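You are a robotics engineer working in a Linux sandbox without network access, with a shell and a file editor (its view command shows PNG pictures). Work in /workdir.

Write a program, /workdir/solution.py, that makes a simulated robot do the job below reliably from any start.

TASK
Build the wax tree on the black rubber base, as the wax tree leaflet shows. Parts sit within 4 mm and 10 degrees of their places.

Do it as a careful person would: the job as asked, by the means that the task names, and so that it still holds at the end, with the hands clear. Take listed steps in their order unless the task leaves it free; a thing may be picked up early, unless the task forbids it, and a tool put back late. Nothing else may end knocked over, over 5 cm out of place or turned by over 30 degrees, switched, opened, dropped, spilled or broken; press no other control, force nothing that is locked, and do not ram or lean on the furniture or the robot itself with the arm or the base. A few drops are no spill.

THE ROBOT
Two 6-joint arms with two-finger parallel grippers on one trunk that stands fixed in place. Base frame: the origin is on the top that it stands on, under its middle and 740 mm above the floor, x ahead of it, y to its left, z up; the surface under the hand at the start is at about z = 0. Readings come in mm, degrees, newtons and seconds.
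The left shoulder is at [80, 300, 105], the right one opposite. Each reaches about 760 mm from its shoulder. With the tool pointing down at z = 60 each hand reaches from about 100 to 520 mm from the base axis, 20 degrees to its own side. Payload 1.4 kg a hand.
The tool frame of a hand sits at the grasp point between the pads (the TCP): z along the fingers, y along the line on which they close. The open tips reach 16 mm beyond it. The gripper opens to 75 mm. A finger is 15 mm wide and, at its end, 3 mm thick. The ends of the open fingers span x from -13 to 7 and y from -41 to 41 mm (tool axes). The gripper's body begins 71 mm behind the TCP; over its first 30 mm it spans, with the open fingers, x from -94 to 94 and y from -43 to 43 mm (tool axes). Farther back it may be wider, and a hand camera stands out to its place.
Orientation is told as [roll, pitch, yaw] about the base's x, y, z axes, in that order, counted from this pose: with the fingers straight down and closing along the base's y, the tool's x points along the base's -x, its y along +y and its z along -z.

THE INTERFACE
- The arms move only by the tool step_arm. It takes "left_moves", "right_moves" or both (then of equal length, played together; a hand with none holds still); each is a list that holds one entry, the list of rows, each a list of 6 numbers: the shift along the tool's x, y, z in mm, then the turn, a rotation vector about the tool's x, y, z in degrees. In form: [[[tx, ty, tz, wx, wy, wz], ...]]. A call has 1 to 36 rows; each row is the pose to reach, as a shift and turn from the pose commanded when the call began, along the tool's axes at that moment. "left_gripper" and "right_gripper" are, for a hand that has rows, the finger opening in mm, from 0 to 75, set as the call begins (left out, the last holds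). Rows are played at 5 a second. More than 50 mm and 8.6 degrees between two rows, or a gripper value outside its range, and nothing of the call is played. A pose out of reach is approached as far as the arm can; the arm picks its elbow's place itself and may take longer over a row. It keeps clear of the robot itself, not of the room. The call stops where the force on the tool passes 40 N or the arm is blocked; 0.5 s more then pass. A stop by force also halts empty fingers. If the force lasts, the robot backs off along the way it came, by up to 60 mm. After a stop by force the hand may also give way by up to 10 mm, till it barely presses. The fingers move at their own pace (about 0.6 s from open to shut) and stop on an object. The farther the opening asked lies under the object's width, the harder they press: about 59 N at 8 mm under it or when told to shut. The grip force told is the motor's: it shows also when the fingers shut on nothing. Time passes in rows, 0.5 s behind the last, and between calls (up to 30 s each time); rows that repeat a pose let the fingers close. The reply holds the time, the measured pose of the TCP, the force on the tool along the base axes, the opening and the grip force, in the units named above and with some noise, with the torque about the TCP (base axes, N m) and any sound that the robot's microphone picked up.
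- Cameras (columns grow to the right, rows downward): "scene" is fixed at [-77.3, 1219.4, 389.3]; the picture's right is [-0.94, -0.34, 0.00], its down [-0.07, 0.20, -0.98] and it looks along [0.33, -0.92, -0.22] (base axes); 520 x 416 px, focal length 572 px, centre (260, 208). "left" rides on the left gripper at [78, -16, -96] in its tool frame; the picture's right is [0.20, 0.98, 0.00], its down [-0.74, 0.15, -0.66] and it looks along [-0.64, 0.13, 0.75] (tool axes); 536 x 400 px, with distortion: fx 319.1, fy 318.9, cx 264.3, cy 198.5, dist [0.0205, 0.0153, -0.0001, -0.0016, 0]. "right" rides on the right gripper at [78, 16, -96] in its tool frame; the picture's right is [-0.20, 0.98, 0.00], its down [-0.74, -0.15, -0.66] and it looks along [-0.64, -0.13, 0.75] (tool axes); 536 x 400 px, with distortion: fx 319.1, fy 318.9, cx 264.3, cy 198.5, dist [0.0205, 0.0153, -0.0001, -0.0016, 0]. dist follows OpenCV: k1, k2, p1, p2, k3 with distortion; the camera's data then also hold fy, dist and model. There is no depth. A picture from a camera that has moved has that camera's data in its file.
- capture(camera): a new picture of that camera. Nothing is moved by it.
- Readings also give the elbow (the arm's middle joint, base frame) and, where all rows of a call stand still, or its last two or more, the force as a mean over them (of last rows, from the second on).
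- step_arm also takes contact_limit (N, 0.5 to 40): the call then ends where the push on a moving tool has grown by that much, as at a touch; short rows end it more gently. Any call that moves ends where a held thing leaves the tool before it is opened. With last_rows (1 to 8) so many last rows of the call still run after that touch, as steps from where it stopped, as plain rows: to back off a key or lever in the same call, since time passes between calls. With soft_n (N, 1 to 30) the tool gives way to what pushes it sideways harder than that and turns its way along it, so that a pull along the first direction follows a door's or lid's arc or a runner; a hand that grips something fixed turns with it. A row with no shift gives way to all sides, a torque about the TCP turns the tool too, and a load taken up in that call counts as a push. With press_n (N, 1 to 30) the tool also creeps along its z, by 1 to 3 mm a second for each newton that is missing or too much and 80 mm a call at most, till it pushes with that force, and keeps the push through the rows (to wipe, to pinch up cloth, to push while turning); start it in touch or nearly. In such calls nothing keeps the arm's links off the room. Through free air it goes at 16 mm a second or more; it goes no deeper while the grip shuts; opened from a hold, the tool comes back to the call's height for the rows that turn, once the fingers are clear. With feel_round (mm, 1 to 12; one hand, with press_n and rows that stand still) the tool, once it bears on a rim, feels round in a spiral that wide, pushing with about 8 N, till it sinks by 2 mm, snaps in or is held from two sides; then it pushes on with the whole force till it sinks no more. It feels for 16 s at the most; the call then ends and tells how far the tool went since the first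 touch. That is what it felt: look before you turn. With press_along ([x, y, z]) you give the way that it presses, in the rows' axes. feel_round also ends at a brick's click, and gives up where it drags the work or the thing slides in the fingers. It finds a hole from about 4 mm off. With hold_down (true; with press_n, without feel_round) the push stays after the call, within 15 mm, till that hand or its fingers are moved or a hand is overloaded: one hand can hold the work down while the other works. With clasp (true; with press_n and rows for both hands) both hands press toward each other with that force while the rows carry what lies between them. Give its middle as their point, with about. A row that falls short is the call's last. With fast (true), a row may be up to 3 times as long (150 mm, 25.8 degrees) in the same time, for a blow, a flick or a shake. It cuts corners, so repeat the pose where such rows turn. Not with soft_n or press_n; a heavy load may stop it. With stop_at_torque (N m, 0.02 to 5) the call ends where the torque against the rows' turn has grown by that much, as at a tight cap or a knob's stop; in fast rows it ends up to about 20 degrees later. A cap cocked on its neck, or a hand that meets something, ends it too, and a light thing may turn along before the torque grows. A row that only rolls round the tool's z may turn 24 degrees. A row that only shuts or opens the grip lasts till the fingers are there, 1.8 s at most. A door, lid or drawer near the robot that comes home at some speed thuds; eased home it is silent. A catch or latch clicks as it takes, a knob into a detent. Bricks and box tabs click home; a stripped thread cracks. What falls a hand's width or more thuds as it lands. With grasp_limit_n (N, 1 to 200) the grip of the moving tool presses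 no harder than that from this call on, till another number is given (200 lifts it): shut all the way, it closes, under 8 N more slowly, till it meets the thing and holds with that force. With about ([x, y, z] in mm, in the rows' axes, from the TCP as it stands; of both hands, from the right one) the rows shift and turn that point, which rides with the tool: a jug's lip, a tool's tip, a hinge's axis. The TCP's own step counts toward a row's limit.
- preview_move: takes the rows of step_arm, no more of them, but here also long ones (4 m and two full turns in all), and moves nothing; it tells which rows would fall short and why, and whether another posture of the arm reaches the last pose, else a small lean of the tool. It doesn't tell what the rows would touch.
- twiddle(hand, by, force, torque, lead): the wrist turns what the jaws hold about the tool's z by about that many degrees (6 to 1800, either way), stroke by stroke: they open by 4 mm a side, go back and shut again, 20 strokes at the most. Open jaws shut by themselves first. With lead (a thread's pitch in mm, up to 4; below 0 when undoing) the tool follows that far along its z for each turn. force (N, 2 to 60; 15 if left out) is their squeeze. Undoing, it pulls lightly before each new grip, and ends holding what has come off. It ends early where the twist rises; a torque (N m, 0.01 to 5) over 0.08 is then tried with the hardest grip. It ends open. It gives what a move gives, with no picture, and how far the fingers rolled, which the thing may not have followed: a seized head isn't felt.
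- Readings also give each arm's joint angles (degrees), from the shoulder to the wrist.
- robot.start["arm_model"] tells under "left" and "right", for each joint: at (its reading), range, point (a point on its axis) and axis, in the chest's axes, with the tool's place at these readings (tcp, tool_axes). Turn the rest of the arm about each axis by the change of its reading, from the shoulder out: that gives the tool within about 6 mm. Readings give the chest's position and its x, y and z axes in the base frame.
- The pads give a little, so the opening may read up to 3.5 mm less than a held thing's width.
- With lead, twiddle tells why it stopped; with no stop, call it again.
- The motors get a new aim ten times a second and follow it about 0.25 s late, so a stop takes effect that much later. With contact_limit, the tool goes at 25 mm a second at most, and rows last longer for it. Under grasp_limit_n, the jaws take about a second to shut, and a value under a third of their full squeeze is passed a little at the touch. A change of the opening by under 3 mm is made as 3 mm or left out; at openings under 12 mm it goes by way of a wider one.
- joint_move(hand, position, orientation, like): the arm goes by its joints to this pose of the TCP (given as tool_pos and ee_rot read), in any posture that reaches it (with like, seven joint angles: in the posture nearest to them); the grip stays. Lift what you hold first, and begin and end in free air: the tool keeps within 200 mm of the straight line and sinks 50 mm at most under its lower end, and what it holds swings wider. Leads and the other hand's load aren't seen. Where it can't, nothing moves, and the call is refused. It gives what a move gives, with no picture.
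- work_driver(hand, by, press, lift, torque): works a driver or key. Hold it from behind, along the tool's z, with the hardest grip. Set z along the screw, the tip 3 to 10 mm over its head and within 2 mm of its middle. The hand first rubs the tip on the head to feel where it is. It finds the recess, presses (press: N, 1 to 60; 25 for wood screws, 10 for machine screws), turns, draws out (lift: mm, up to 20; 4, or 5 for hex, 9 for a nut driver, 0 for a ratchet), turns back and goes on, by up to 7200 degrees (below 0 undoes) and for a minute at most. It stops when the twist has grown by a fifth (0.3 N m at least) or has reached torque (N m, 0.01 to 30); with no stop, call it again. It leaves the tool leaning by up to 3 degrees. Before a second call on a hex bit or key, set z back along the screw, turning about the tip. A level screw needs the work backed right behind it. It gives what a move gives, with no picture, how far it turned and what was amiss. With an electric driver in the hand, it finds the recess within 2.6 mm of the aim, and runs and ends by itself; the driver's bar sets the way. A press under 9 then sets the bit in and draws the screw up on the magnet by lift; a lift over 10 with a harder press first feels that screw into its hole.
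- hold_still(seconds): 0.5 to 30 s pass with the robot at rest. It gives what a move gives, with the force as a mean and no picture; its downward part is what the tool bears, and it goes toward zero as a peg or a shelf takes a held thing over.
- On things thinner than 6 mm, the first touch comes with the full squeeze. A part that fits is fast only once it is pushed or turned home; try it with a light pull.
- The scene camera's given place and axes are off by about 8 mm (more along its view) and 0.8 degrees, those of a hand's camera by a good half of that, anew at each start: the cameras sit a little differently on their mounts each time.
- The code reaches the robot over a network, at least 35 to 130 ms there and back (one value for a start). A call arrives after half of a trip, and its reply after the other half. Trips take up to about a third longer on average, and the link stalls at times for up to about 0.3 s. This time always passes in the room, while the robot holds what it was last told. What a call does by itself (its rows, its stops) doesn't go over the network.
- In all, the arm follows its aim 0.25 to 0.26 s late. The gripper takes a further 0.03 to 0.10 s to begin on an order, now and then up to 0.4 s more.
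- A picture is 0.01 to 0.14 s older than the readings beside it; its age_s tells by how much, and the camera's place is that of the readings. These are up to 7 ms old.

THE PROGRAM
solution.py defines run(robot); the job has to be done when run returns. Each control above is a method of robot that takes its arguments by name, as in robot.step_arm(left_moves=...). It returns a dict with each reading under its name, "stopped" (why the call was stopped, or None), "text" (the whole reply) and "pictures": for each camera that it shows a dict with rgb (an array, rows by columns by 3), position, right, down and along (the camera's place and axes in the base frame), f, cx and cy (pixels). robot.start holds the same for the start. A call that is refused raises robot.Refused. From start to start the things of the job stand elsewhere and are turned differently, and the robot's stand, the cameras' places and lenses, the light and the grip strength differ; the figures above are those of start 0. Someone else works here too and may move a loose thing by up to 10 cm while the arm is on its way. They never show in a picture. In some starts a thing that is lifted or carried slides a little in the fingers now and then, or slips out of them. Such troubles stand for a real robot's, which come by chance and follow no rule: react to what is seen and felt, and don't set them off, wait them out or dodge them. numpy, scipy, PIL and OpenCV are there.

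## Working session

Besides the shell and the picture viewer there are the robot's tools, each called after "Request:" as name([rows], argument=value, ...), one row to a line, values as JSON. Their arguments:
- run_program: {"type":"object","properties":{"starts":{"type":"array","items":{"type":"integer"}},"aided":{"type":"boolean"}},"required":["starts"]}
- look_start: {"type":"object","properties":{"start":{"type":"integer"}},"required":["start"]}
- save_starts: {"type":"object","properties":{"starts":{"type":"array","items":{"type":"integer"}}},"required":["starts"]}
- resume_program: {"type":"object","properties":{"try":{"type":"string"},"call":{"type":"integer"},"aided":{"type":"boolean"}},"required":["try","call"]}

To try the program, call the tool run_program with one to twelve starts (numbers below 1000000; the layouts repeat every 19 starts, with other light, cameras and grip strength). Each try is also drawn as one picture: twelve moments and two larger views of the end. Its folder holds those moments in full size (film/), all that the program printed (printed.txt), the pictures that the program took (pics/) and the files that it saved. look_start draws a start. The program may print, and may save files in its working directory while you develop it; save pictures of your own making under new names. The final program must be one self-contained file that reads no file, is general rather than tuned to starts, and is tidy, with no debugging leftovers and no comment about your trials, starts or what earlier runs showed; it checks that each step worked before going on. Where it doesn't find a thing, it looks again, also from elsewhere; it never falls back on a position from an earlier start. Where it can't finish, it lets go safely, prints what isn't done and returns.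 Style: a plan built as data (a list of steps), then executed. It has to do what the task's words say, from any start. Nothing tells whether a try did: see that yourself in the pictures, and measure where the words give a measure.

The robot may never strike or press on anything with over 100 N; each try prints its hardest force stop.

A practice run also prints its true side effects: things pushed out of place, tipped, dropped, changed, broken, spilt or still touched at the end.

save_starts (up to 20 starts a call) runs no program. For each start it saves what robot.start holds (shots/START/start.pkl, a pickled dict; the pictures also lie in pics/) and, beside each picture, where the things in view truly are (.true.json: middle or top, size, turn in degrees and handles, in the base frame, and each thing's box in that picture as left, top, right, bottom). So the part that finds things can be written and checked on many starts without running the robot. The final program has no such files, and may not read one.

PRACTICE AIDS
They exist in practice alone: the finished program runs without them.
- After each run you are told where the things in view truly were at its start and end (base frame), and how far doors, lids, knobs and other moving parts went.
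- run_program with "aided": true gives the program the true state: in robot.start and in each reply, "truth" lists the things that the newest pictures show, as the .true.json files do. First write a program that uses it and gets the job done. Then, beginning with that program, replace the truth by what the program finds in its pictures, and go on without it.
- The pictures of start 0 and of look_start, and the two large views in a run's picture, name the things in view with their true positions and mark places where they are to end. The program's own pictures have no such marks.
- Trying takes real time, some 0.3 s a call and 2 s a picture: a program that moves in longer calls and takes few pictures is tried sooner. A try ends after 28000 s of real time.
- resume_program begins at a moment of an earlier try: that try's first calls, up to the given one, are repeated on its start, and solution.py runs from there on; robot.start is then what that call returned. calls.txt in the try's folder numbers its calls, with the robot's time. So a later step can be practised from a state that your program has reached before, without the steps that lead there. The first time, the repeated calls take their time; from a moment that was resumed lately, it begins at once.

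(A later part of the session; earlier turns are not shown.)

```bash
cd /workdir && cat src/f_arm.py src/g_world.py
```

```text
# ---------------------------------------------------------------- moving an arm

class Arm:
    KICK = np.array([2, 1.45, 1.4, 1.35, 1.5, 1.35])  # a jerk of one row stirs a joint at this many times its friction
    YIELD = np.array([0.45, 0.65, 0.65, 0.45, 0.4, 0.4])  # and the joint follows this share of the rest
    FINEST = np.array([0.08, 0.2, 0.2, 0.06, 0.06, 0.06])  # give or take this much

    def __init__(self, robot, side, belief):
        self.robot, self.side, self.stand = robot, side, shift(FEET[side])
        data = robot.start['pictures'][side]
        eye = shift(data['position'])
        eye[:3, :3] = Rotation.from_matrix(np.c_[data['right'], data['down'], data['along']]).as_matrix()
        self.foot = Frame(belief, None, self.stand, variance([2, 2, 3, 0.7, 0.9, 0.01]))
        self.tool = Tool(belief, self.foot)
        self.camera = Frame(belief, self.tool, inv(self.told(robot.start)) @ eye, variance([3, 3, 5, 0.4, 0.4, 0.4]))
        self.lens = Lens(data)
        self.kicks, self.drags = np.array([self.KICK, self.KICK]), np.ones((2, 6))
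        self.held, self.deliveries, self.finger_fits = None, 0, 0
        self.aim = inverse(inv(self.stand) @ self.told(robot.start))
        self.read(robot.start)

    def told(self, reply):
        pose = shift(reply[f'{self.side}_tool_pos'])
        pose[:3, :3] = Rotation.from_euler('xyz', reply[f'{self.side}_ee_rot'], degrees=True).as_matrix()
        return pose @ FINGERS_DOWN

    def read(self, reply):
        """Takes the joints from their own readings and from the tool's, which together are finer than either."""
        self.angles, self.opening = list(reply[f'{self.side}_joint angles']), reply[f'{self.side}_opening']
        self.force = np.array(reply[f'{self.side}_contact_force'])
        mirror = 1 if self.side == 'right' else -1
        rough = (np.delete(self.angles, 2) - [0, 0, 0, 0, 90, 0]) * [mirror, 1, 1, 1, -mirror, mirror]
        weights = np.repeat([0.3, 0.75], 3)
        miss = six_of(inv(self.stand @ forward(rough)[0]) @ self.told(reply)) * weights
        rates = jacobian(rough) * weights[:, None]
        self.joints = rough + np.linalg.solve(rates.T @ rates + np.eye(6), rates.T @ miss)
        self.tool.follow(self.joints, self.aim)

    def solve(self, poses):
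        """The readings at which the tool truly has these poses."""
        return inverse(inv(self.foot.place()) @ poses) - self.tool.offset()

    def poses(self, joints):
        return self.foot.place() @ forward(joints + self.tool.offset())[0]

    def rates(self, point):
        """How a point of the tool moves and turns, along the table's axes, for a degree of each joint."""
        frame = self.tool.place() @ shift(point)
        return adjoint(shift(-frame[:3, 3]) @ self.tool.place()) @ jacobian(self.joints + self.tool.offset())

    def solids(self):
        tool = self.tool.place()
        fingers = [Solid('black', shape, tool @ shift(side * self.opening / 2 * Y)) for side, shape in FINGERS.items()]
        return fingers + [Solid('black', PALM, tool)]

    def settle(self):
        """Sets the aim to where the arm is, so that rows count from a known pose."""
        pose = self.stand @ forward(self.joints)[0]
        angles = Rotation.from_matrix((pose @ FINGERS_DOWN)[:3, :3]).as_euler('xyz', degrees=True)
        self.aim = self.joints
        try:
            self.read(self.robot.joint_move(hand=self.side, position=pose[:3, 3].tolist(), orientation=angles.tolist(),
                                            like=self.angles))
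        except self.robot.Refused:
            print(f'The {self.side} arm goes on from where it is read.')

    def play(self, rows, opening=None, **options):
        """Plays rows of joint angles, with more rows between those that lie too far apart."""
        rows = np.vstack([self.aim, *rows])
        poses = forward(rows)[0]
        steps = six_of(inv(poses[:-1]) @ poses[1:])
        parts = 1 + np.maximum(norm(steps[:, :3], axis=1) / 47, norm(steps[:, 3:], axis=1) / 8.2).astype(int)
        rows = np.vstack([np.linspace(a, b, n + 1)[1:] for a, b, n in zip(rows, rows[1:], parts)])
        if opening is not None:
            options[f'{self.side}_gripper'] = float(opening)
        for chunk in np.array_split(rows, -(-len(rows) // 36)):
            moves = six_of(inv(forward(self.aim)[0]) @ forward(chunk)[0])
            reply = self.robot.step_arm(**{f'{self.side}_moves': [moves.tolist()]}, **options)
            self.aim = chunk[-1]
            self.read(reply)
            if reply['stopped']:
                self.settle()
                raise Trouble(f"the {self.side} arm was stopped: {reply['stopped']}")

    def grip(self, opening, **options):
        self.play([self.aim] * 2, opening, **options)

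    def lead(self, joints, way):
        """How far the aim has to be ahead of joints that are to move in a way."""
        back, forth = friction(joints) * self.drags
        return np.where(way > 0, forth, -back) * (way != 0)

    def course(self, goal, pace, straight):
        """The rows that lead to a posture, on the shortest way for the joints or for the tool."""
        way = goal - self.joints
        poses = forward(np.linspace(self.joints, goal, 9))[0]
        steps = 8 * six_of(inv(poses[:-1]) @ poses[1:])
        count = 2 + int(max(norm(steps[:, :3], axis=1).max() / 26, norm(steps[:, 3:], axis=1).max() / 5) / pace)
        halfway = inverse(poses[0] @ motion(six_of(inv(poses[0]) @ poses[-1]) / 2))
        bow = 4 * (halfway - self.joints - way / 2) * straight
        shares = (1 - np.cos(np.linspace(0, np.pi, count + 1)[1:, None])) / 2
        slopes = way + (1 - 2 * shares) * bow
        return self.joints + shares * (way + (1 - shares) * bow) + self.lead(goal, slopes * (np.abs(slopes) > 0.3))

    def glide(self, goal, opening=None, pace=1.0, straight=False):
        """Goes to a posture, and learns from where the joints stop how much they drag."""
        rows = self.course(goal, pace, straight)
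        self.play([rows, rows[-1], goal], opening)
        short, lead = goal - self.joints, rows[-1] - goal
        if np.abs(short).max() > 3:
            self.settle()
            raise Trouble(f'the {self.side} arm fell short')
        lesson = np.clip(short * lead / (lead ** 2 + 0.01), -0.4, 0.4)
        self.drags = np.clip(self.drags + 0.2 * lesson * [lead < 0, lead > 0], 0.5, 2)

    def lift(self, height):
        self.glide(raised(self.joints, height), pace=0.4, straight=True)

    def press(self, goal, point, force):
        """Goes to a posture nearby and bears down at a point of the tool. Then it lets up and stays where it is."""
        lead = -force * self.rates(point)[2] / (1000 * RAD * STIFFNESS)
        rows = self.course(goal, 0.15, False)
        self.play([rows, rows[-1] + lead / 2] + [rows[-1] + lead] * 2)
        self.play([self.joints])

    def sink(self, point, depth):
        """Lowers a point of the tool by the shoulder alone, on a known arc, while friction locks the other joints."""
        self.nudge(-SHOULDER * depth / self.rates(point)[2, 1])

    def nudge(self, change):
        """Turns joints by a little. Small turns are made as jerks, whose size is learnt from how far the joints follow."""
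        start, sign, size = self.joints, np.sign(change), np.abs(change)
        jerked, which = size < 0.6, ((sign > 0).astype(int), np.arange(6))
        lag, lead = friction(start)[which], self.lead(start, change * ~jerked)
        first = np.where(jerked, sign * (self.kicks[which] * lag + size / self.YIELD), lead + 0.7 * change)
        self.play([start + row for row in [first] + [lead + change] * (0 if jerked.all() else 3) + [change]])
        followed = (self.joints - start) * sign
        lesson = np.clip(0.4 * (size - followed) / self.YIELD, -0.3, 0.3) / lag + 0.08 * (followed < 0.04)
        self.kicks[which] = np.clip(self.kicks[which] + lesson * jerked * (size > 0), 0.8, 2.8)

    def strictness(self, point, tolerance):
        """Like `rates`, in tolerances; a shift sideways counts as it will be when the shoulder has made up the height."""
        rates = self.rates(point)
        slant = rates[:, 1] / rates[2, 1] * [1, 1, 0, 1, 1, 1]
        return (rates - np.outer(slant, rates[2])) / np.array(tolerance)[:, None]

    def mend(self, goal, rates):
        """Nudges the arm toward a posture, by those few joints that promise the most. Tells whether any did."""
        error = rates @ (goal - self.joints)
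        chosen = grid(*[(0, 1)] * 6)
        changes = chosen * (np.linalg.pinv(rates * chosen[:, None]) @ error)
        scatter = chosen * np.clip(0.06 + 0.35 * np.abs(changes), self.FINEST, 0.25) * norm(rates, axis=0)
        change = changes[np.argmin(((error - changes @ rates.T) ** 2 + scatter ** 2).sum(1))]
        if leeway(self.joints + change) < 0:
            raise Trouble(f'the {self.side} arm does not reach that far')
        if change.any():
            self.nudge(change / max(1, np.abs(change).max() / 4))
        return change.any()
# ---------------------------------------------------------------- seeing

class Ground:
    """A map of where the table has been seen to be bare. Elsewhere there may be boards, blocks and bars."""

    CELL, CLUTTER = 8, 18
    XS, YS = np.arange(0, 680, CELL), np.arange(-520, 760, CELL)
    POINTS = grid(XS, YS, [0])

    def __init__(self):
        self.bare, self.margins = np.zeros((2, len(self.POINTS)))

    def note(self, picture, camera, hidden):
        seen = carry(inv(camera), self.POINTS)
        pixels = picture.pixels(seen)
        shown = picture.shows(pixels, 1) & (seen[:, 2] > 1) & (norm(seen, axis=1) < min(2.5 * camera[2, 3], 450))
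        column, row = pixels[shown].round().astype(int).T
        self.bare[shown] += 0.5 * (1 - hidden[row, column]) * (picture.grey[row, column] - self.bare[shown])
        bare = np.uint8(self.bare > 0.3).reshape(len(self.XS), -1)
        self.margins = self.CELL * cv2.distanceTransform(bare, cv2.DIST_L2, 5).ravel()

    def height(self, points):
        """How high the clutter may be under each point."""
        cells = ((points - self.POINTS[0]) / self.CELL).round().astype(int)
        margins = self.margins[np.ravel_multi_index((cells[..., 0], cells[..., 1]), (len(self.XS), len(self.YS)), 'clip')]
        return np.interp(margins, (self.CELL / 2, 2 * self.CELL), (self.CLUTTER, 0))


class World:
    """The arms and the things that their cameras have found."""

    BOARD_TOP = 14
    SHOVE = [4, 4, 0.05, 0.1, 0.1, 6]  # how a thing may move on the table,
    WOBBLE = [0.3, 0.3, 0.6, 3, 3, 4]  # in its seat,
    SLIDE = [3, 0.5, 3, 3, 9, 3]  # and in the fingers, along the tool's axes

    def __init__(self, robot):
        self.robot, self.belief, self.ground, self.things = robot, Belief(), Ground(), []
        self.arms = [Arm(robot, side, self.belief) for side in FEET]
        self.losses = []  # where things have gone missing
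        self.bearings = []  # directions in which the right camera has seen things that the left one found

    def oriented(self, arm):
        """Whether an arm knows its place well enough not to take a pattern for its neighbour."""
        return arm is self.arms[0] or len(self.bearings) > 2

    def other(self, arm):
        return self.arms[arm is self.arms[0]]

    def loose(self, name):
        """The things of a name that lie on their own and were seen there from two places."""
        return [thing for thing in self.things if thing.name == name and not thing.parent and thing.proven]

    def borne(self, thing):
        return [other for other in self.things if thing in other.stack()[1:]]

    @staticmethod
    def slide(thing, sigmas):
        """The covariance for a held thing that shifts and turns between the pads, along the tool's axes."""
        effect = adjoint(inv(thing.pose) @ shift(PINCH))
        return effect @ variance(sigmas) @ effect.T

    def jolt(self, thing):
        """The covariance for how a thing may have moved on its own, if it is not where it was."""
        if isinstance(thing.parent, Tool):
            return self.slide(thing, self.SLIDE)
        if thing.parent:
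            return variance(self.WOBBLE)
        steady = not thing.kind.foot and lean(thing.pose) < 30
        return level_variance(thing.pose, self.SHOVE) + (not steady) * variance(self.WOBBLE)

    def forget(self, thing):
        if thing in self.things:
            self.losses += [thing.middle()] * thing.proven
            self.things.remove(thing)
            self.belief.remove(thing)

    def solids(self, arm):
        """The solids of the hands, and of each thing that may be in view, in the frame of an arm's camera."""
        back = inv(arm.camera.place())

        def in_view(solid):
            middle = carry(solid.pose, solid.shape.middle)
            return (np.abs(middle[:2]) < middle[2] * arm.lens.centre / arm.lens.focal + 1.3 * solid.shape.radius).all()

        hands = [solid._replace(pose=back @ solid.pose) for each in self.arms for solid in each.solids()]
        things = {thing: Solid(thing.kind.colour, thing.kind.shape, back @ thing.place()) for thing in self.things}
        return list(filter(in_view, hands)), {thing: solid for thing, solid in things.items() if in_view(solid)}

    def capture(self, arm):
        return Picture(self.robot.capture(camera=arm.side)['pictures'][arm.side])

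    def learn(self, rates, fit, floor):
        """The measurement that a fit amounts to, where it is no better than a floor; and how surprising it is."""
        strength, axes = np.linalg.eigh(fit.information)
        axes, strength = axes[:, strength > 1e-3].T, strength[strength > 1e-3]
        sensitivity, surprise = axes @ rates, axes @ fit.pull / strength
        noise = np.diag(1 / strength) + axes @ floor @ axes.T
        oddness = surprise @ np.linalg.solve(sensitivity @ self.belief.spread @ sensitivity.T + noise, surprise)
        return (sensitivity, surprise, noise), oddness

    def find_fingers(self, picture, arm):
        """Finds how a camera sits on its hand from the outline of the fingers."""
        pieces = [shape.points[piece] + side * arm.opening / 2 * Y for side, shape in FINGERS.items() for piece in shape.pieces]
        pose, rates = arm.tool.seen_from(arm.camera)
        roots = Solid('black', Shape([grid((-90, 5), (-80, 80), (-42, -100))]), pose)
        fit = picture.fit(Solid('black', Shape(pieces), pose), rates @ self.belief.spread @ rates.T, [roots], True)
        if fit and fit.share > 0.72:
            self.belief.measure(*self.learn(rates, fit, variance([0.3] * 3 + [0.25] * 3))[0])
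            arm.finger_fits += 1

    def look(self, arm, explore=False):
        """Takes a picture and brings the belief up to date. Tells for the things that it could judge whether they are there."""
        picture = self.capture(arm)
        if arm.finger_fits < 3 and arm.opening > 70:
            self.find_fingers(picture, arm)
        eye, oriented = arm.camera.place()[:3, 3], self.oriented(arm)
        ranges = {thing: norm(thing.middle() - eye) for thing in self.solids(arm)[1] if oriented or not thing.kind.foot}
        near = sorted((thing for thing in ranges if ranges[thing] < 450), key=ranges.get)[:None if explore else 16]
        near.sort(key=lambda thing: (not thing.proven, len(thing.misses), ranges[thing] / thing.kind.shape.radius ** 0.5))
        verdicts = {}
        for thing in near:
            verdict = self.track(picture, arm, thing, list(filter(verdicts.get, verdicts)))
            if verdict is not None:
                verdicts[thing] = verdict
                self.judge(thing, verdict, eye)
            if verdict and not oriented:
                thing.note(self.bearings, eye)
        for older, thing in itertools.combinations(list(self.things), 2):
            double = thing.kind.colour == older.kind.colour and not thing.proven and not older.misses
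            if double and norm(thing.middle() - older.middle()) < 0.7 * older.kind.shape.radius:
                self.forget(thing)
        if oriented:
            hands, things = self.solids(arm)
            known = grown(picture.paint(hands + [solid for thing, solid in things.items() if not thing.misses]), 2)
            self.ground.note(picture, arm.camera.place(), known)
        if oriented and explore:
            self.discover(picture, arm, 1 - known)
            self.follow_base(picture, arm)
        return verdicts

    def judge(self, thing, seen, eye):
        """Notes whether a thing was seen. One that is missed from several sides is gone, unless what bears it has moved."""
        if seen:
            thing.misses.clear()
            thing.note(thing.sights, eye)
        elif not any(below.misses for below in thing.stack()[1:]):
            thing.note(thing.misses, eye)
            if len(thing.misses) > thing.proven + bool(thing.parent) and not self.borne(thing) and not isinstance(thing.parent, Tool):
                self.forget(thing)

    def follow_base(self, picture, arm):
        """If the base has turned up elsewhere, moves the tree there and turns it till its colours agree with a picture."""
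        bases = self.loose('base')
        if len(bases) < 2 or not bases[0].misses:
            return
        old, new = bases[0], bases[-1]
        new.pose = shift(new.pose[:3, 3] - old.pose[:3, 3]) @ old.pose
        tree, seen = self.borne(old), inv(arm.camera.place()) @ new.pose

        def agreement(yaw):
            solids = [Solid(thing.kind.colour, thing.kind.shape, seen @ turn(yaw * Z) @ inv(old.pose) @ thing.place()) for thing in tree]
            return sum(cv2.mean(picture.likeness[solid.colour], picture.paint([solid]))[0] for solid in solids) - abs(yaw) / 3000

        new.pose = new.pose @ turn(max(range(-180, 180, 4), key=agreement) * Z)
        for thing in tree:
            thing.misses.clear()
            if thing.parent is old:
                thing.parent = new
        self.forget(old)

    def hiding(self, arm, thing):
        """The solids that may hide some of a thing."""
        hands, things = self.solids(arm)
        solids = hands + [solid for other, solid in things.items() if other is not thing]
        place = thing.place()
        if thing.kind.foot and place[2, 3] < self.BOARD_TOP and lean(place) < 30:
            solids.append(Solid('wood', BOARD, inv(arm.camera.place()) @ shift(place[:3, 3] * [1, 1, 0])))
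        return solids

    def track(self, picture, arm, thing, seen):
        """Fits a thing in a picture that has shown others. Gives whether it is there, or None if the picture cannot tell."""
        kind = thing.kind
        pose, rates = thing.seen_from(arm.camera)
        solid, others = Solid(kind.colour, kind.shape, pose), self.hiding(arm, thing)
        spread, sight = rates @ self.belief.spread @ rates.T, inv(pose)[:3, 3]
        scale = picture.focal[0] / norm(sight)
        fit = picture.fit(solid, spread, others, search=scale * (np.diag(spread) @ [1, 1, 1, 0.3, 0.3, 0]) ** 0.5 > 3)
        if fit is None or fit.count < 0.45 * scale * kind.shape.radius:
            return None
        plain = fit.count > 1.2 * scale * kind.shape.radius and scale > 0.9
        movable = list(itertools.takewhile(lambda each: each not in seen, thing.stack()))
        if fit.share < 0.8:
            jolts = sum(rates[:, each.rows] @ self.jolt(each) @ rates[:, each.rows].T for each in movable)
            second = picture.fit(solid, 3 * spread + jolts, others, search=True)
            if second and second.share > max(fit.share + 0.1, 0.72) and second.count > 0.7 * fit.count:
                fit = second
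        if fit.share < (0.62 if thing.proven else 0.75):
            return False if plain and fit.share < 0.5 else None
        floor = variance([0.05, 0.05, 0.05, 0.25, 0.25, 0.4 if kind.period else 1000]) + shift_variance(0.002 * sight)
        for boldness in 0.3, 1, 4:
            measurement, oddness = self.learn(rates, fit, floor)
            if oddness < 25:
                break
            for each in movable:
                each.loosen(boldness * self.jolt(each))
            if not seen:
                arm.tool.doubt()
            if not thing.proven:
                thing.sights.clear()
        self.belief.measure(*measurement)
        return True

    def discover(self, picture, arm, free):
        """Tries to explain each patch of colour that no known thing accounts for."""
        for colour, mask in picture.masks.items():
            mask = cv2.morphologyEx(mask, cv2.MORPH_CLOSE, np.ones((9, 9))) if colour == 'black' else mask
            patches = cv2.morphologyEx(mask.astype(np.uint8) * free, cv2.MORPH_OPEN, np.ones((9, 9) if colour == 'black' else (1, 1)))
            boxes = cv2.connectedComponentsWithStats(patches)[2][1:]
            for box in sorted(boxes[boxes[:, 4] > 70].tolist(), key=lambda box: -box[4])[:8]:
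                for score, name, pose in self.guesses(picture, arm, colour, (mask - 0.5) * free, box)[:2]:
                    if score > 0.5 and self.admit(picture, arm, name, pose):
                        break

    @staticmethod
    def resting_poses(kind):
        """The ways in which a kind stands or lies on the table or on a board, each at many headings."""
        yield [shift(kind.foot * Z) @ turn(yaw * Z) for yaw in range(0, kind.period % 360 or 1, 12)]
        for tilt, roll in kind.lying:
            pose = turn(tilt * X) @ turn(roll * Z)
            pose[2, 3] = -carry(pose, kind.shape.points)[:, 2].min()
            yield [turn(yaw * Z) @ pose for yaw in range(0, 360, 15)]

    def guesses(self, picture, arm, colour, evidence, box):
        """For each way of resting, the pose that best explains a patch, as (score, name, pose); the best comes first."""
        camera, found = arm.camera.place(), []

        def put(pose, shape, pixel):
            middle, ray = carry(pose, shape.middle), camera[:3, :3] @ picture.ray(pixel)
            reach = np.clip((middle[2] - camera[2, 3]) / min(ray[2], -0.01), 60, 480)
            return shift((camera[:3, 3] + reach * ray - middle) * [1, 1, 0]) @ pose

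        def slid(pose, shape):
            solid = Solid(colour, shape, inv(camera) @ pose)
            score, move = picture.match(solid, evidence, box)
            return score, put(pose, shape, picture.pixels(carry(solid.pose, shape.middle)) + move)

        centre = np.array(box[:2]) + np.array(box[2:4]) / 2
        if -430 * unit(camera[:3, :3] @ picture.ray(centre))[2] < camera[2, 3] - 30:
            return found
        for name, kind in KINDS.items():
            for poses in self.resting_poses(kind) if kind.colour == colour else ():
                score, pose = max((slid(put(pose, kind.shape, centre), kind.shape) for pose in poses), key=lambda pair: pair[0])
                if score > 0.3:
                    score, pose = slid(pose, kind.shape)
                    found.append((score - 0.05 * (lean(pose) > 30), name, pose))
        return sorted(found, key=lambda guess: -guess[0])

    def admit(self, picture, arm, name, pose):
        """Adds a thing if its outline fits near a guessed pose."""
        kind, camera = KINDS[name], arm.camera.place()
        resting = [0.15, 0.3, 0.3] if lean(pose) < 30 else [9, 14, 14]
        thing = Thing(self.belief, name, pose, level_variance(pose, [4, 4, *resting, 10]))
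        self.things.append(thing)
        seen, rates = thing.seen_from(arm.camera)
        sight, others = inv(seen)[:3, 3], self.hiding(arm, thing)
        sight = sight / (pose[2, :3] @ sight)
        height = pose[2, :3] @ (rates @ self.belief.spread @ rates.T)[:3, :3] @ pose[2, :3]
        spread = level_variance(pose, [2, 2, 0.1, resting[1] + 1, resting[2] + 1, 10]) + height * shift_variance(sight)
        fit = picture.fit(Solid(kind.colour, kind.shape, seen), spread, others, search=True)
        scale = picture.focal[0] / norm(pose[:3, 3] - camera[:3, 3])
        if fit is None or fit.share < 0.75 or fit.count < 1.1 * scale * kind.shape.radius:
            self.forget(thing)
            return False
        thing.loosen(level_variance(pose, [60, 60, 0, 0, 0, 20]))
        self.belief.measure(*self.learn(rates, fit, variance([0.3, 0.3, 0.3, 1, 1, 2 if kind.period else 1000])
                                        + shift_variance(2 * sight))[0])
        thing.note(thing.sights, camera[:3, 3])
        return True
```

```bash
cd /workdir && cat src/h_pilot.py
```

```text
# ---------------------------------------------------------------- getting about

def posture(reach, height, yaw, tilt):
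    return inverse(shift(reach * X) @ grasp_pose(height, yaw, tilt))


def view_postures():
    ahead = np.array([posture(*choice) for choice in grid(range(130, 560, 60), range(70, 330, 50), (-50, -25, 0, 25, 50),
                                                           range(-20, 71, 15))])
    ahead = ahead[leeway(ahead) > 4]
    swings = np.random.default_rng(0).uniform(0, 20, len(ahead))
    return np.vstack([ahead + np.outer(swings + first, SWING) for first in range(-120, 120, 20)])


TUCKED, ALOFT, VIEWS = posture(150, 180, 0, 14), posture(300, 340, 0, 55), view_postures()
MAST = np.array([(-0.25 * z, 0, z, 55) for z in range(20, 500, 60)])
COLUMNS = np.array([(x, y, z, 45) for x, y, _ in FEET.values() for z in (20, 60, 100)])
HAND_BALLS = np.array([(85, 0, -100, 30), (35, 0, -110, 30), (-45, 0, -130, 50), (-85, 0, -166, 45)]
                      + [(x, side * y, z, r) for side in (-1, 1)
                         for x, y, z, r in [(-5, 38, -2, 20), (-20, 35, -45, 40), (-60, 30, -75, 45)]])
HAND_WIRE, FINGER_WIRES = HAND.wire(60), {side: shape.wire(25) for side, shape in FINGERS.items()}
TABLE = grid(range(0, 620, 40), range(-480, 740, 40), [20])


class Pilot(World):
    """Moves the arms clear of all things, and points their cameras."""

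    LEAFLET_FOOT = 460  # till the leaflet is found, it is taken to stand right behind the parts and all across the table
    OTHER_JOB = (300, 450)  # tall things may stand this far ahead, and this far to the right of the base
    MOST_VIEWS = 45

    def __init__(self, robot):
        super().__init__(robot)
        self.dice = np.random.default_rng(0)

    @staticmethod
    def arm_balls(arm, joints=None):
        joints = arm.joints if joints is None else joints
        knots = carry(arm.foot.place(), forward(joints)[1])
        links = np.vstack([np.linspace(a, b, 6) for a, b in zip(knots, knots[1:])])
        return np.r_[np.c_[links, np.full(len(links), 50)], np.c_[carry(arm.poses(joints), HAND_BALLS[:, :3]), HAND_BALLS[:, 3]]]

    def obstacles(self, skipped=None):
        return np.vstack([MAST, COLUMNS] + [thing.balls() for thing in self.things if thing is not skipped])

    @staticmethod
    def load_balls(arm):
        if not arm.held:
            return np.zeros((0, 4))
        return np.c_[carry(arm.held.pose, arm.held.kind.balls[:, :3]), arm.held.kind.balls[:, 3]]

    def clearance(self, arm, joints, opening, balls, load=True):
        """For each posture, the distance of hand, load and forearm from the nearest of some balls; 60 at the most."""
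        local = carry(inv(arm.poses(joints)), balls[:, :3])
        near = (np.abs(local - [-8, 0, -75]) - balls[:, 3:] < [172, 130, 185]).all(-1)
        points, gaps = local[near], np.full(near.shape, np.inf)
        folded = np.c_[points[:, 0], np.abs(points[:, 1]) - opening / 2, points[:, 2]]
        from_fingers = np.maximum(FINGERS[1].distance(folded), norm(np.maximum(folded * [1, -1, 1] - [6.4, 0, 15], 0), axis=1))
        gaps[near] = np.min([from_fingers, HAND.distance(points)]
                            + [norm(points - ball[:3], axis=1) - ball[3] for ball in self.load_balls(arm) if load], axis=0)
        _, elbow, pitch, side = np.moveaxis(carry(arm.foot.place(), forward(joints)[1]), 1, 0)
        for knot in side, pitch, (elbow + 2 * pitch) / 3, (2 * elbow + pitch) / 3:
            gaps = np.minimum(gaps, norm(knot[:, None] - balls[:, :3], axis=-1) - 45)
        return np.minimum((gaps - balls[:, 3]).min(1), 60)

    def corners(self, arm, joints, opening, load=True):
        fingers = [wire + side * opening / 2 * Y for side, wire in FINGER_WIRES.items()]
        balls = [ball[:3] + ball[3] * np.r_[np.eye(3), -np.eye(3)] for ball in self.load_balls(arm) if load]
        return carry(arm.poses(joints), np.vstack(fingers + balls + [HAND_WIRE]))

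    def room(self, corners):
        """How far hands are from the leaflet, from where the next job may be, and from the robot's back."""
        x, y, z = np.moveaxis(corners, -1, 0)
        leaflet = (corners - self.LEAFLET_FOOT * X) @ SHEET[:3, 2]
        for found in self.loose('leaflet')[-1:]:
            leaflet = LEAFLET.distance(carry(inv(found.pose), corners.reshape(-1, 3))).reshape(x.shape)
        base = max([thing.pose[1, 3] for thing in self.loose('base')], default=FEET['left'][1])
        other_job = np.maximum(self.OTHER_JOB[0] - x, y - base + self.OTHER_JOB[1])
        return np.minimum(np.minimum(leaflet, other_job), x + 120).min(-1)

    def route(self, arm, goal, opening, balls):
        """The postures through which the way to a goal is short and clear, and many postures along that way."""
        ends = np.array([arm.joints, goal])
        stops = list(ends)
        for joints in *ends, ends.mean(0):
            stops += [joints + share * (toward - joints) * (1 - SWING) for toward in (ALOFT, TUCKED) for share in (0.2, 0.5, 1)]
            stops += [raised(joints, 40), raised(joints, 100), joints + 20 * SWING, joints - 20 * SWING, joints - 15 * SHOULDER]
        stops = np.array(stops)
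        counts = 2 + (norm((stops[:, None] - stops) * [1, 1, 1, 0.7, 0.5, 0.3], axis=-1) / 2).astype(int)

        def margins(way):
            corners = self.corners(arm, way, opening)
            return np.c_[self.clearance(arm, way, opening, balls), corners[..., 2].min(1) - Ground.CLUTTER - 6,
                         self.room(corners), 4 * leeway(way)]

        def risk(way):
            left = margins(way)
            return np.inf if (left < least).any() else (np.maximum(28 - left[:, :3], 0) ** 2).sum() / 15

        costs, ways, least = counts + 5.0, {}, np.minimum(margins(ends).min(0), 12) - 4
        while True:
            before, legs, last = dijkstra(costs, indices=0, return_predecessors=True)[1], [], 1
            if before[last] < 0:
                raise Trouble(f'the {arm.side} arm has no free way')
            while last:
                legs.insert(0, (before[last], last))
                last = before[last]
            if all(leg in ways for leg in legs):
                return [stops[last] for _, last in legs], np.vstack([ways[leg] for leg in legs])
            for leg in set(legs) - set(ways):
                ways[leg] = np.linspace(*stops[list(leg)], counts[leg])
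                costs[leg] += risk(ways[leg])

    def drive(self, arm, goal, opening=None):
        """Takes an arm to a posture, round the things and the other arm."""
        balls = np.r_[self.obstacles(arm.held), self.arm_balls(self.other(arm))]
        for joints in self.route(arm, goal, max(arm.opening, opening or 0), balls)[0]:
            arm.glide(joints, opening)

    def travel(self, arm, goal, opening=None):
        """Takes an arm to a posture; the other arm folds up and swings aside first if it is in the way."""
        other, width = self.other(arm), max(arm.opening, opening or 0)
        way = np.vstack([self.route(arm, goal, width, self.obstacles(arm.held))[1], raised(goal, -50)])

        def gap(joints):
            return self.clearance(arm, way, width, self.arm_balls(other, joints)).min()

        if gap(other.joints) < 50:
            self.drive(other, max(TUCKED + np.outer([0, 30, 60, 90], SWING) * np.sign(other.stand[1, 3]), key=gap))
        self.drive(arm, goal, opening)

    @staticmethod
    def in_sight(arm, views, points, radius):
        """For each posture and point: whether a ball there is in plain view past the open fingers, and the way to it."""
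        cameras, lens = arm.poses(views) @ arm.camera.pose, arm.lens
        back = inv(arm.camera.pose)
        hand = [Solid('black', shape, back @ shift(side * 37.5 * Y)) for side, shape in FINGERS.items()]
        free = cv2.distanceTransform(np.pad(1 - lens.paint(hand + [Solid('black', PALM, back)]), 1), cv2.DIST_L2, 3)
        seen = carry(inv(cameras).astype(np.float32), points.astype(np.float32))
        pixels = seen[..., :2] / np.maximum(seen[..., 2:], 1) * lens.focal + lens.centre + 1
        column, row = np.moveaxis(np.clip(pixels, 0, lens.size + 1).astype(int), -1, 0)
        return free[row, column] * seen[..., 2] > radius * lens.focal[0], points - cameras[:, None, :3, 3]

    def coverage(self, arm, views, things):
        """How well, from 0 to 1, each posture shows each spot of the table, and each of some things from a new side."""
        plain, ways = self.in_sight(arm, views, np.vstack([TABLE] + [thing.middle() for thing in things]), 22)
        far = norm(ways, axis=-1)
        shares = plain * np.clip((420 - far) / 130, 0, 1) * np.clip(-2.5 * ways[..., 2] / far - 0.8, 0, 1)
        for i, thing in enumerate(things, len(TABLE)):
            for before in thing.misses + thing.sights * (not thing.proven) if self.oriented(arm) else self.bearings:
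                shares[:, i] *= ways[:, i] @ before < (Thing.APART - 0.02) * far[:, i]
        return shares

    def best_view(self, arm, views, merits, balls):
        """The posture of the highest merit that is well clear of all things, and that merit."""
        for batch in np.array_split(np.argsort(-merits)[:1500], 15):
            corners = self.corners(arm, views[batch], 75)
            clear = (self.clearance(arm, views[batch], 75, balls) > 40) & (self.room(corners) > 25)
            for i in batch[clear & (corners[..., 2].min(1) > 85) & (merits[batch] > 0)][:1]:
                return merits[i], views[i]
        return 0, None

    def survey(self, found):
        """Looks over the table till `found()` holds and no thing is in doubt; first where things were lost or are known to be."""
        fresh = np.ones(len(TABLE))
        for _ in range(self.MOST_VIEWS):
            doubtful = [thing for thing in self.things if (thing.misses or not thing.proven) and len(thing.misses) < 3
                        and not isinstance(thing.parent, Tool) and not any(below.misses for below in thing.stack()[1:])]
            if found() and not any(thing.proven for thing in doubtful) and all(map(self.oriented, self.arms)):
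                break
            landmarks = [thing for thing in self.things if thing.proven and not thing.kind.foot]
            anchors = self.losses or [thing.middle() for thing in self.things if thing.proven] or [self.arms[0].tool.place()[:3, 3]]
            away = norm((TABLE[:, None] - anchors)[..., :2], axis=-1).min(1)
            weights = np.r_[fresh / (1 + (away / 130) ** 4) * (not found()), [3 + 12 * thing.proven for thing in doubtful]]
            options = []
            for arm in self.arms if self.loose('base') else self.arms[:1]:
                stride = norm((VIEWS - arm.joints) * [1, 1, 1, 0.5, 0.5, 0.3], axis=1)
                some = (stride > 12) & (self.dice.random(len(VIEWS)) < 0.33)
                if self.oriented(arm):
                    merits = self.coverage(arm, VIEWS[some], doubtful) @ weights * (0.3 if arm.held else 1)
                else:
                    merits = self.coverage(arm, VIEWS[some], landmarks)[:, len(TABLE):].sum(1) * 30
                balls = np.r_[self.obstacles(arm.held), self.arm_balls(self.other(arm), TUCKED)]
                options.append((*self.best_view(arm, VIEWS[some], merits / (1 + (stride[some] / 70) ** 2), balls), arm))
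            merit, view, arm = max(options, key=lambda option: option[0])
            if not merit:
                break
            self.travel(arm, view, None if arm.held else 75)
            covered = self.coverage(arm, arm.joints[None], doubtful)[0] * self.oriented(arm)
            verdicts = self.look(arm, explore=True)
            fresh *= 1 - 0.8 * covered[:len(TABLE)]
            for thing, share in zip(doubtful, covered[len(TABLE):]):
                if share > 0.5 and thing not in verdicts:
                    self.judge(thing, False, arm.camera.place()[:3, 3])
        for thing in [thing for thing in self.things if not thing.proven]:
            self.forget(thing)
        if found():
            self.losses.clear()

    def watch(self, arm, point, goal):
        """Brings the other camera to where it sees a point from the side while an arm works there; gives its arm or none."""
        other = self.other(arm)
        views = np.vstack([other.joints, VIEWS])
        plain, ways = (a[:, 0] for a in self.in_sight(other, views, point[None], 42))
        far, sight = norm(ways, axis=1), unit(point - (arm.poses(goal) @ arm.camera.pose)[:3, 3])
        merits = plain * norm(np.cross(unit(ways), sight), axis=1) ** 2 / np.maximum(far, 220)
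        solids = [solid._replace(pose=arm.poses(goal) @ inv(arm.tool.place()) @ solid.pose) for solid in arm.solids()]
        solids += [Solid('', thing.kind.shape, thing.place()) for thing in self.things if thing is not arm.held]
        for spot in point, point + 12 * Z:
            hidden = np.zeros(plain.sum(), bool)
            for _, shape, pose in solids:
                hidden |= np.isfinite(shape.hit(carry(inv(pose), spot), -unit(ways[plain]) @ pose[:3, :3]))
            merits[plain] *= 1 - 0.5 * hidden
        merits /= 1 + norm(views - other.joints, axis=1) ** 0.5 / 25
        balls = np.r_[self.obstacles(), self.arm_balls(arm), self.arm_balls(arm, goal)]
        merit, view = self.best_view(other, views, merits, balls)
        if merit and norm(view - other.joints) > 0:
            self.drive(other, view, 75)
        return [other] if merit else []
```

```bash
cd /workdir && cat src/i_skills.py
```

```text
# ---------------------------------------------------------------- picking and putting

Transfer = namedtuple('Transfer', 'cost arm thing grasp width seat', defaults=[None] * 5)
NO_TRANSFER = Transfer(np.inf)


def cheapest(transfers):
    return min(transfers, key=lambda transfer: transfer.cost, default=NO_TRANSFER)


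class Seat(namedtuple('Seat', 'parent pose')):
    """Where a part belongs: a pose on another thing, or on the table."""

    def place(self):
        return self.parent.place() @ self.pose if self.parent else self.pose

    def turns(self, kind):
        """The seats in which a part of this kind looks as it does in this one."""
        return [Seat(self.parent, self.pose @ turn(yaw * Z)) for yaw in range(0, 360, kind.period or 20)]

    def offset(self, thing):
        """How far a thing is beside the seat and above it, and by how much it is tilted and turned."""
        pose = inv(self.place()) @ thing.place()
        return norm(pose[:2, 3]), pose[2, 3], lean(pose), abs(wrap(heading(pose[:3, 0]), thing.kind.period or 1))


class Fitter(Pilot):
    """Takes parts and sets them into their seats."""

    ROOM_TO_PICK, ROOM_ON_TREE = 24, 12  # how much wider than a part the fingers open
    SQUEEZE = 30  # N
    HOVER = 3  # a part is lined up this far over its seat's rim
    CREEP = [0.2, 0.05, 0.2, 0.4, 1, 0.4]  # how a part may shift between the pads as it is pulled or pushed

    def hold_costs(self, arm, poses, opening, balls):
        """How awkward it is to work in each pose; infinite where it can't be done."""
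        joints = arm.solve(poses)
        costs, left = np.full(poses.shape[:-2], np.inf), leeway(joints)
        can = left > 4
        if can.any():
            clear, corners = self.clearance(arm, joints[can], opening, balls, False), self.corners(arm, joints[can], opening, False)
            body, scrape = carry(poses[can], HAND.points)[..., 2].min(1), (self.ground.height(corners) - corners[..., 2]).max(1)
            wants = np.maximum([9 - clear, 40 - body, scrape, 25 - self.room(corners)], 0)
            cost = (30 / left[can] + [1 / 3, 1 / 60, 1 / 3, 1 / 15] @ wants ** 2
                    + 3 * (norm(poses[can][:, :3, 3] - arm.stand[:3, 3], axis=1) / 400) ** 2)
            costs[can] = np.where((clear > 1) & (body > 2), cost, np.inf)
        return costs

    def gape(self, thing, width):
        return width + (self.ROOM_ON_TREE if thing.parent else self.ROOM_TO_PICK)

    @staticmethod
    def grasps(kind, grip, place):
        """The tool's poses on a part for one of its grips, with the tips off the ground, and how awkward each is."""
        choices = grid(grip.headings, range(-60, 76, 5) if lean(place) < 30 else range(-120, 121, 3))
        poses = place @ grasp_pose(grip.height, *choices.T)
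        tips = carry(poses, grid((-6, 6.4), (-grip.width / 2 - 12, grip.width / 2 + 12), [14.8]))[..., 2].min(1)
        rise = np.maximum(carry(place, kind.shape.points)[:, 2].min() + 0.7 - tips, 0)
        poses[:, 2, 3] += rise
        good = np.abs(poses[:, 2, 1]) < 0.2
        return inv(place) @ poses[good], (grip.cost + rise + np.minimum(((choices[:, 1] - 22) / 14) ** 2, 25))[good]

    def transfers(self, thing, place, seats):
        """For each seat the easiest way to get a thing into it from a place with one grasp."""
        best, balls = [NO_TRANSFER] * len(seats), self.obstacles(thing)
        for arm, grip in itertools.product(self.arms, thing.kind.grips):
            grasps, costs = self.grasps(thing.kind, grip, place)
            for tried in thing.tries:
                costs += 8 * np.exp(-((grasps - tried)[:, :3, :3] ** 2).sum((1, 2)) * 2)
            if len(grasps):
                costs += self.hold_costs(arm, place @ grasps, self.gape(thing, grip.width), balls)
            can = np.isfinite(costs)
            if can.any():
                best = [cheapest([rival, self.delivery(arm, thing, grasps[can], costs[can], grip.width, seat, balls)])
                        for rival, seat in zip(best, seats)]
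        return best

    def delivery(self, arm, thing, grasps, costs, width, seat, balls):
        """The best of some grasps for working at a seat."""
        turns = seat.turns(thing.kind)
        poses = np.array([turned.place() for turned in turns])[:, None] @ grasps
        costs = costs + self.hold_costs(arm, poses, width + self.ROOM_ON_TREE, balls)
        way, grasp = np.unravel_index(costs.argmin(), costs.shape)
        return Transfer(costs.min(), arm, thing, grasps[grasp], width, turns[way])

    def rests(self, thing, pose):
        """Seats on free spots of the table that have a thing as in a pose, but at all headings."""
        balls, shape = self.obstacles(thing), thing.kind.shape
        pose = shift(-np.r_[carry(pose, shape.middle)[:2], carry(pose, shape.points)[:, 2].min()]) @ pose
        points, seats = Ground.POINTS, []
        space = np.min([self.ground.margins, self.room(points[:, None]) - 40,
                        (cdist(points, balls[:, :3]) - balls[:, 3]).min(1)], axis=0) - shape.radius
        merits = np.minimum(space, 40) - np.abs(points[:, 0] - 320) / 8 - norm(points - thing.middle(), axis=1) / 20
        for _ in range(4):
            if space.max() > 8:
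                spot = points[space > 8][merits[space > 8].argmax()]
                seats += [Seat(None, shift(spot) @ turn(yaw * Z) @ pose) for yaw in range(0, 360, 30)]
                space[norm(points - spot, axis=1) < 100] = 0
        return seats

    def relay(self, thing, seats):
        """The transfer to the place on the table from which a thing is best brought to one of its seats."""
        firsts = self.transfers(thing, thing.place(), self.rests(thing, thing.place()))
        return cheapest(first._replace(cost=first.cost + cheapest(self.transfers(thing, first.seat.pose, seats)).cost)
                        for first in firsts if first.cost < np.inf)

    def servo(self, arm, look, goal, point, tolerance, patience=30):
        """Nudges an arm till `look()` shows it in the posture `goal()`. The tolerance widens as the tries go by."""
        for tries in range(patience):
            look()
            rates = arm.strictness(point, tolerance)
            error = norm(rates @ (goal() - arm.joints))
            if error > 12 and tries > 3:
                break
            if error < 1.3 + 1.5 * tries / patience or not arm.mend(goal(), rates):
                return
        raise Trouble(f'the {arm.side} hand does not come to rest at its goal')

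    def confirm(self, arms, *things):
        """Looks with some arms, makes sure that their pictures do not speak against some things, and gives all that they show."""
        verdicts = [self.look(arm) for arm in arms]
        for thing in things:
            if thing not in self.things or {verdict[thing] for verdict in verdicts if thing in verdict} == {False}:
                raise Trouble(f'the {thing.name} is not where it should be')
        return [thing for verdict in verdicts for thing in verdict if verdict[thing]]

    def eye(self, arms, target, *things):
        """Like `confirm`, but the target, or some of the stack that it belongs to, has to be seen."""
        if not any(seen.stack()[-1] is target.stack()[-1] for seen in self.confirm(arms, target, *things)):
            self.judge(target.stack()[-1], False, arms[0].camera.place()[:3, 3])
            raise Trouble(f'the {target.name} is not in sight')

    def shake(self, thing):
        """Allows for what a touch may have done to a thing and to all below it."""
        for each in thing.stack():
            each.loosen(self.jolt(each) * (0.05 if each.parent else 0.005))

    def pick(self, arm, thing, grasp, width):
        def goal():
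            return arm.solve(thing.place() @ grasp)

        thing.tries.append(grasp)
        self.travel(arm, raised(goal(), 65), self.gape(thing, width))
        for look, height in (self.confirm, 32), (self.eye, 3):
            look([arm], thing)
            arm.glide(raised(goal(), height), pace=0.6)
        self.servo(arm, lambda: self.eye([arm], thing), goal, PINCH, [0.9, 0.9, 1.5, 2, 2, 3])
        arm.grip(0, grasp_limit_n=self.SQUEEZE)
        self.shake(thing)
        if not width - 4 < arm.opening < width + 4:
            arm.grip(self.gape(thing, width))
            raise Trouble(f'the fingers did not close on the {thing.name}')
        thing.attach(arm.tool)
        arm.held, arm.deliveries = thing, 0
        thing.loosen(self.slide(thing, [0.4, 1.2, 0.4, 2, 1.5, 3]))
        self.confirm([arm], thing)
        arm.lift(55)
        thing.loosen(self.slide(thing, self.CREEP))
        self.confirm([arm], thing)

    def deliver(self, arm, seats):
        """Brings the held thing to the easiest of some seats. If this grasp is no good for that, it goes on the table."""
        thing = arm.held

        def best(choices):
            return cheapest(self.delivery(arm, thing, inv(thing.pose)[None], 0, arm.opening, seat, self.obstacles(thing))
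                            for seat in choices)

        arm.deliveries += 1
        transfer = best(seats if arm.deliveries < 4 else [])
        if transfer.cost == np.inf and arm.deliveries > 1:
            transfer = best(self.rests(thing, np.eye(4)))
        if transfer.cost == np.inf and arm.deliveries > 1:
            transfer = best(self.rests(thing, thing.place()))
        if transfer.cost == np.inf:
            raise Trouble(f'the {thing.name} sits badly in the hand')
        if transfer.seat.parent:
            self.put(arm, transfer.seat)
        else:
            self.lay(arm, transfer.seat.pose)

    def release(self, arm, parent):
        """Lets go in two stages, so that the part sinks into place between the pads."""
        thing = arm.held
        for opening in arm.opening + np.array([3.3, self.ROOM_ON_TREE]):
            arm.grip(opening)
        thing.attach(parent)
        arm.held = None

    def lose(self, arm, seats):
        """Gives up the thing that has left a hand. If it was over a seat, it is looked for there first."""
        thing, arm.held = arm.held, None
        for seat in sorted(seats, key=lambda seat: sum(seat.offset(thing)))[:1]:
            if seat.offset(thing)[0] < 5:
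                thing.attach(seat.parent)
                thing.pose, thing.misses = seat.pose, [Z]
                return
        self.forget(thing)

    def lay(self, arm, pose):
        """Lays the held thing down on the table."""
        thing = arm.held
        self.travel(arm, raised(arm.solve(pose @ inv(thing.pose)), 45))
        self.look(arm)
        arm.glide(raised(arm.solve(pose @ inv(thing.pose)), 2), pace=0.4, straight=True)
        self.release(arm, None)
        thing.pose = shift((pose[2, 3] - thing.pose[2, 3]) * Z) @ thing.pose
        thing.loosen(variance([1.5, 1.5, 1.5, 3, 3, 3]))
        arm.lift(55)
        self.look(arm)

    def put(self, arm, seat):
        """Lines the held part up over its seat, lowers it well into it, and lets go. The tree is loose and bears no push."""
        thing, depth = arm.held, arm.held.kind.depth

        def tip():
            return thing.pose[:3, 3]

        def entry():
            return arm.solve(seat.place() @ shift((depth - 1) * Z) @ inv(thing.pose))

        def hover():
            return entry() + SHOULDER * (self.HOVER + 1) / arm.rates(tip())[2, 1]

        def height():
            return seat.offset(thing)[1]

        def look():
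            self.eye(eyes, seat.parent, thing)

        def feel():
            thing.loosen(self.slide(thing, self.CREEP))
            self.shake(seat.parent)
            look()

        def enter():
            self.servo(arm, look, hover, tip(), [0.25, 0.25, 1.6, 1.3, 1.3, 1.7 if thing.kind.period else 15])
            above = arm.joints
            for _ in range(3):
                arm.sink(tip(), height() - depth + 4.2)
                feel()
                beside = seat.offset(thing)[0]
                if height() < depth - 2.5 and beside < 2.5:
                    return True
                if beside > (0.9 if height() > depth - 1.2 else 2.5):
                    break
            arm.nudge((above - arm.joints) * SHOULDER)
            feel()
            return False

        self.travel(arm, raised(entry(), 45))
        self.confirm([arm], thing, seat.parent)
        eyes = [arm] + self.watch(arm, carry(seat.place(), (depth + 5) * Z), entry())
        look()
        arm.glide(raised(entry(), 7), pace=0.6, straight=True)
        if not any(enter() for _ in range(4)):
            raise Trouble(f'the {thing.name} does not find its seat')
        for force in [] if thing.kind.foot else [0, 2, 6]:
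            if height() < 3.5:
                break
            way = arm.rates(tip())[:3, 1]
            if not force and (height() - 2) * norm(way[:2]) < -way[2]:
                arm.sink(tip(), height() - 2)
            else:
                arm.press(raised(arm.joints, 1 - height()), tip(), force)
            feel()
        self.release(arm, seat.parent)
        thing.pose = shift(-height() * Z) @ thing.pose
        thing.loosen(variance([0.3, 0.3, 2, 3, 3, 3]))
        self.shake(seat.parent)
        self.confirm(eyes)
        arm.lift(50)
        self.shake(thing)
        look()
```

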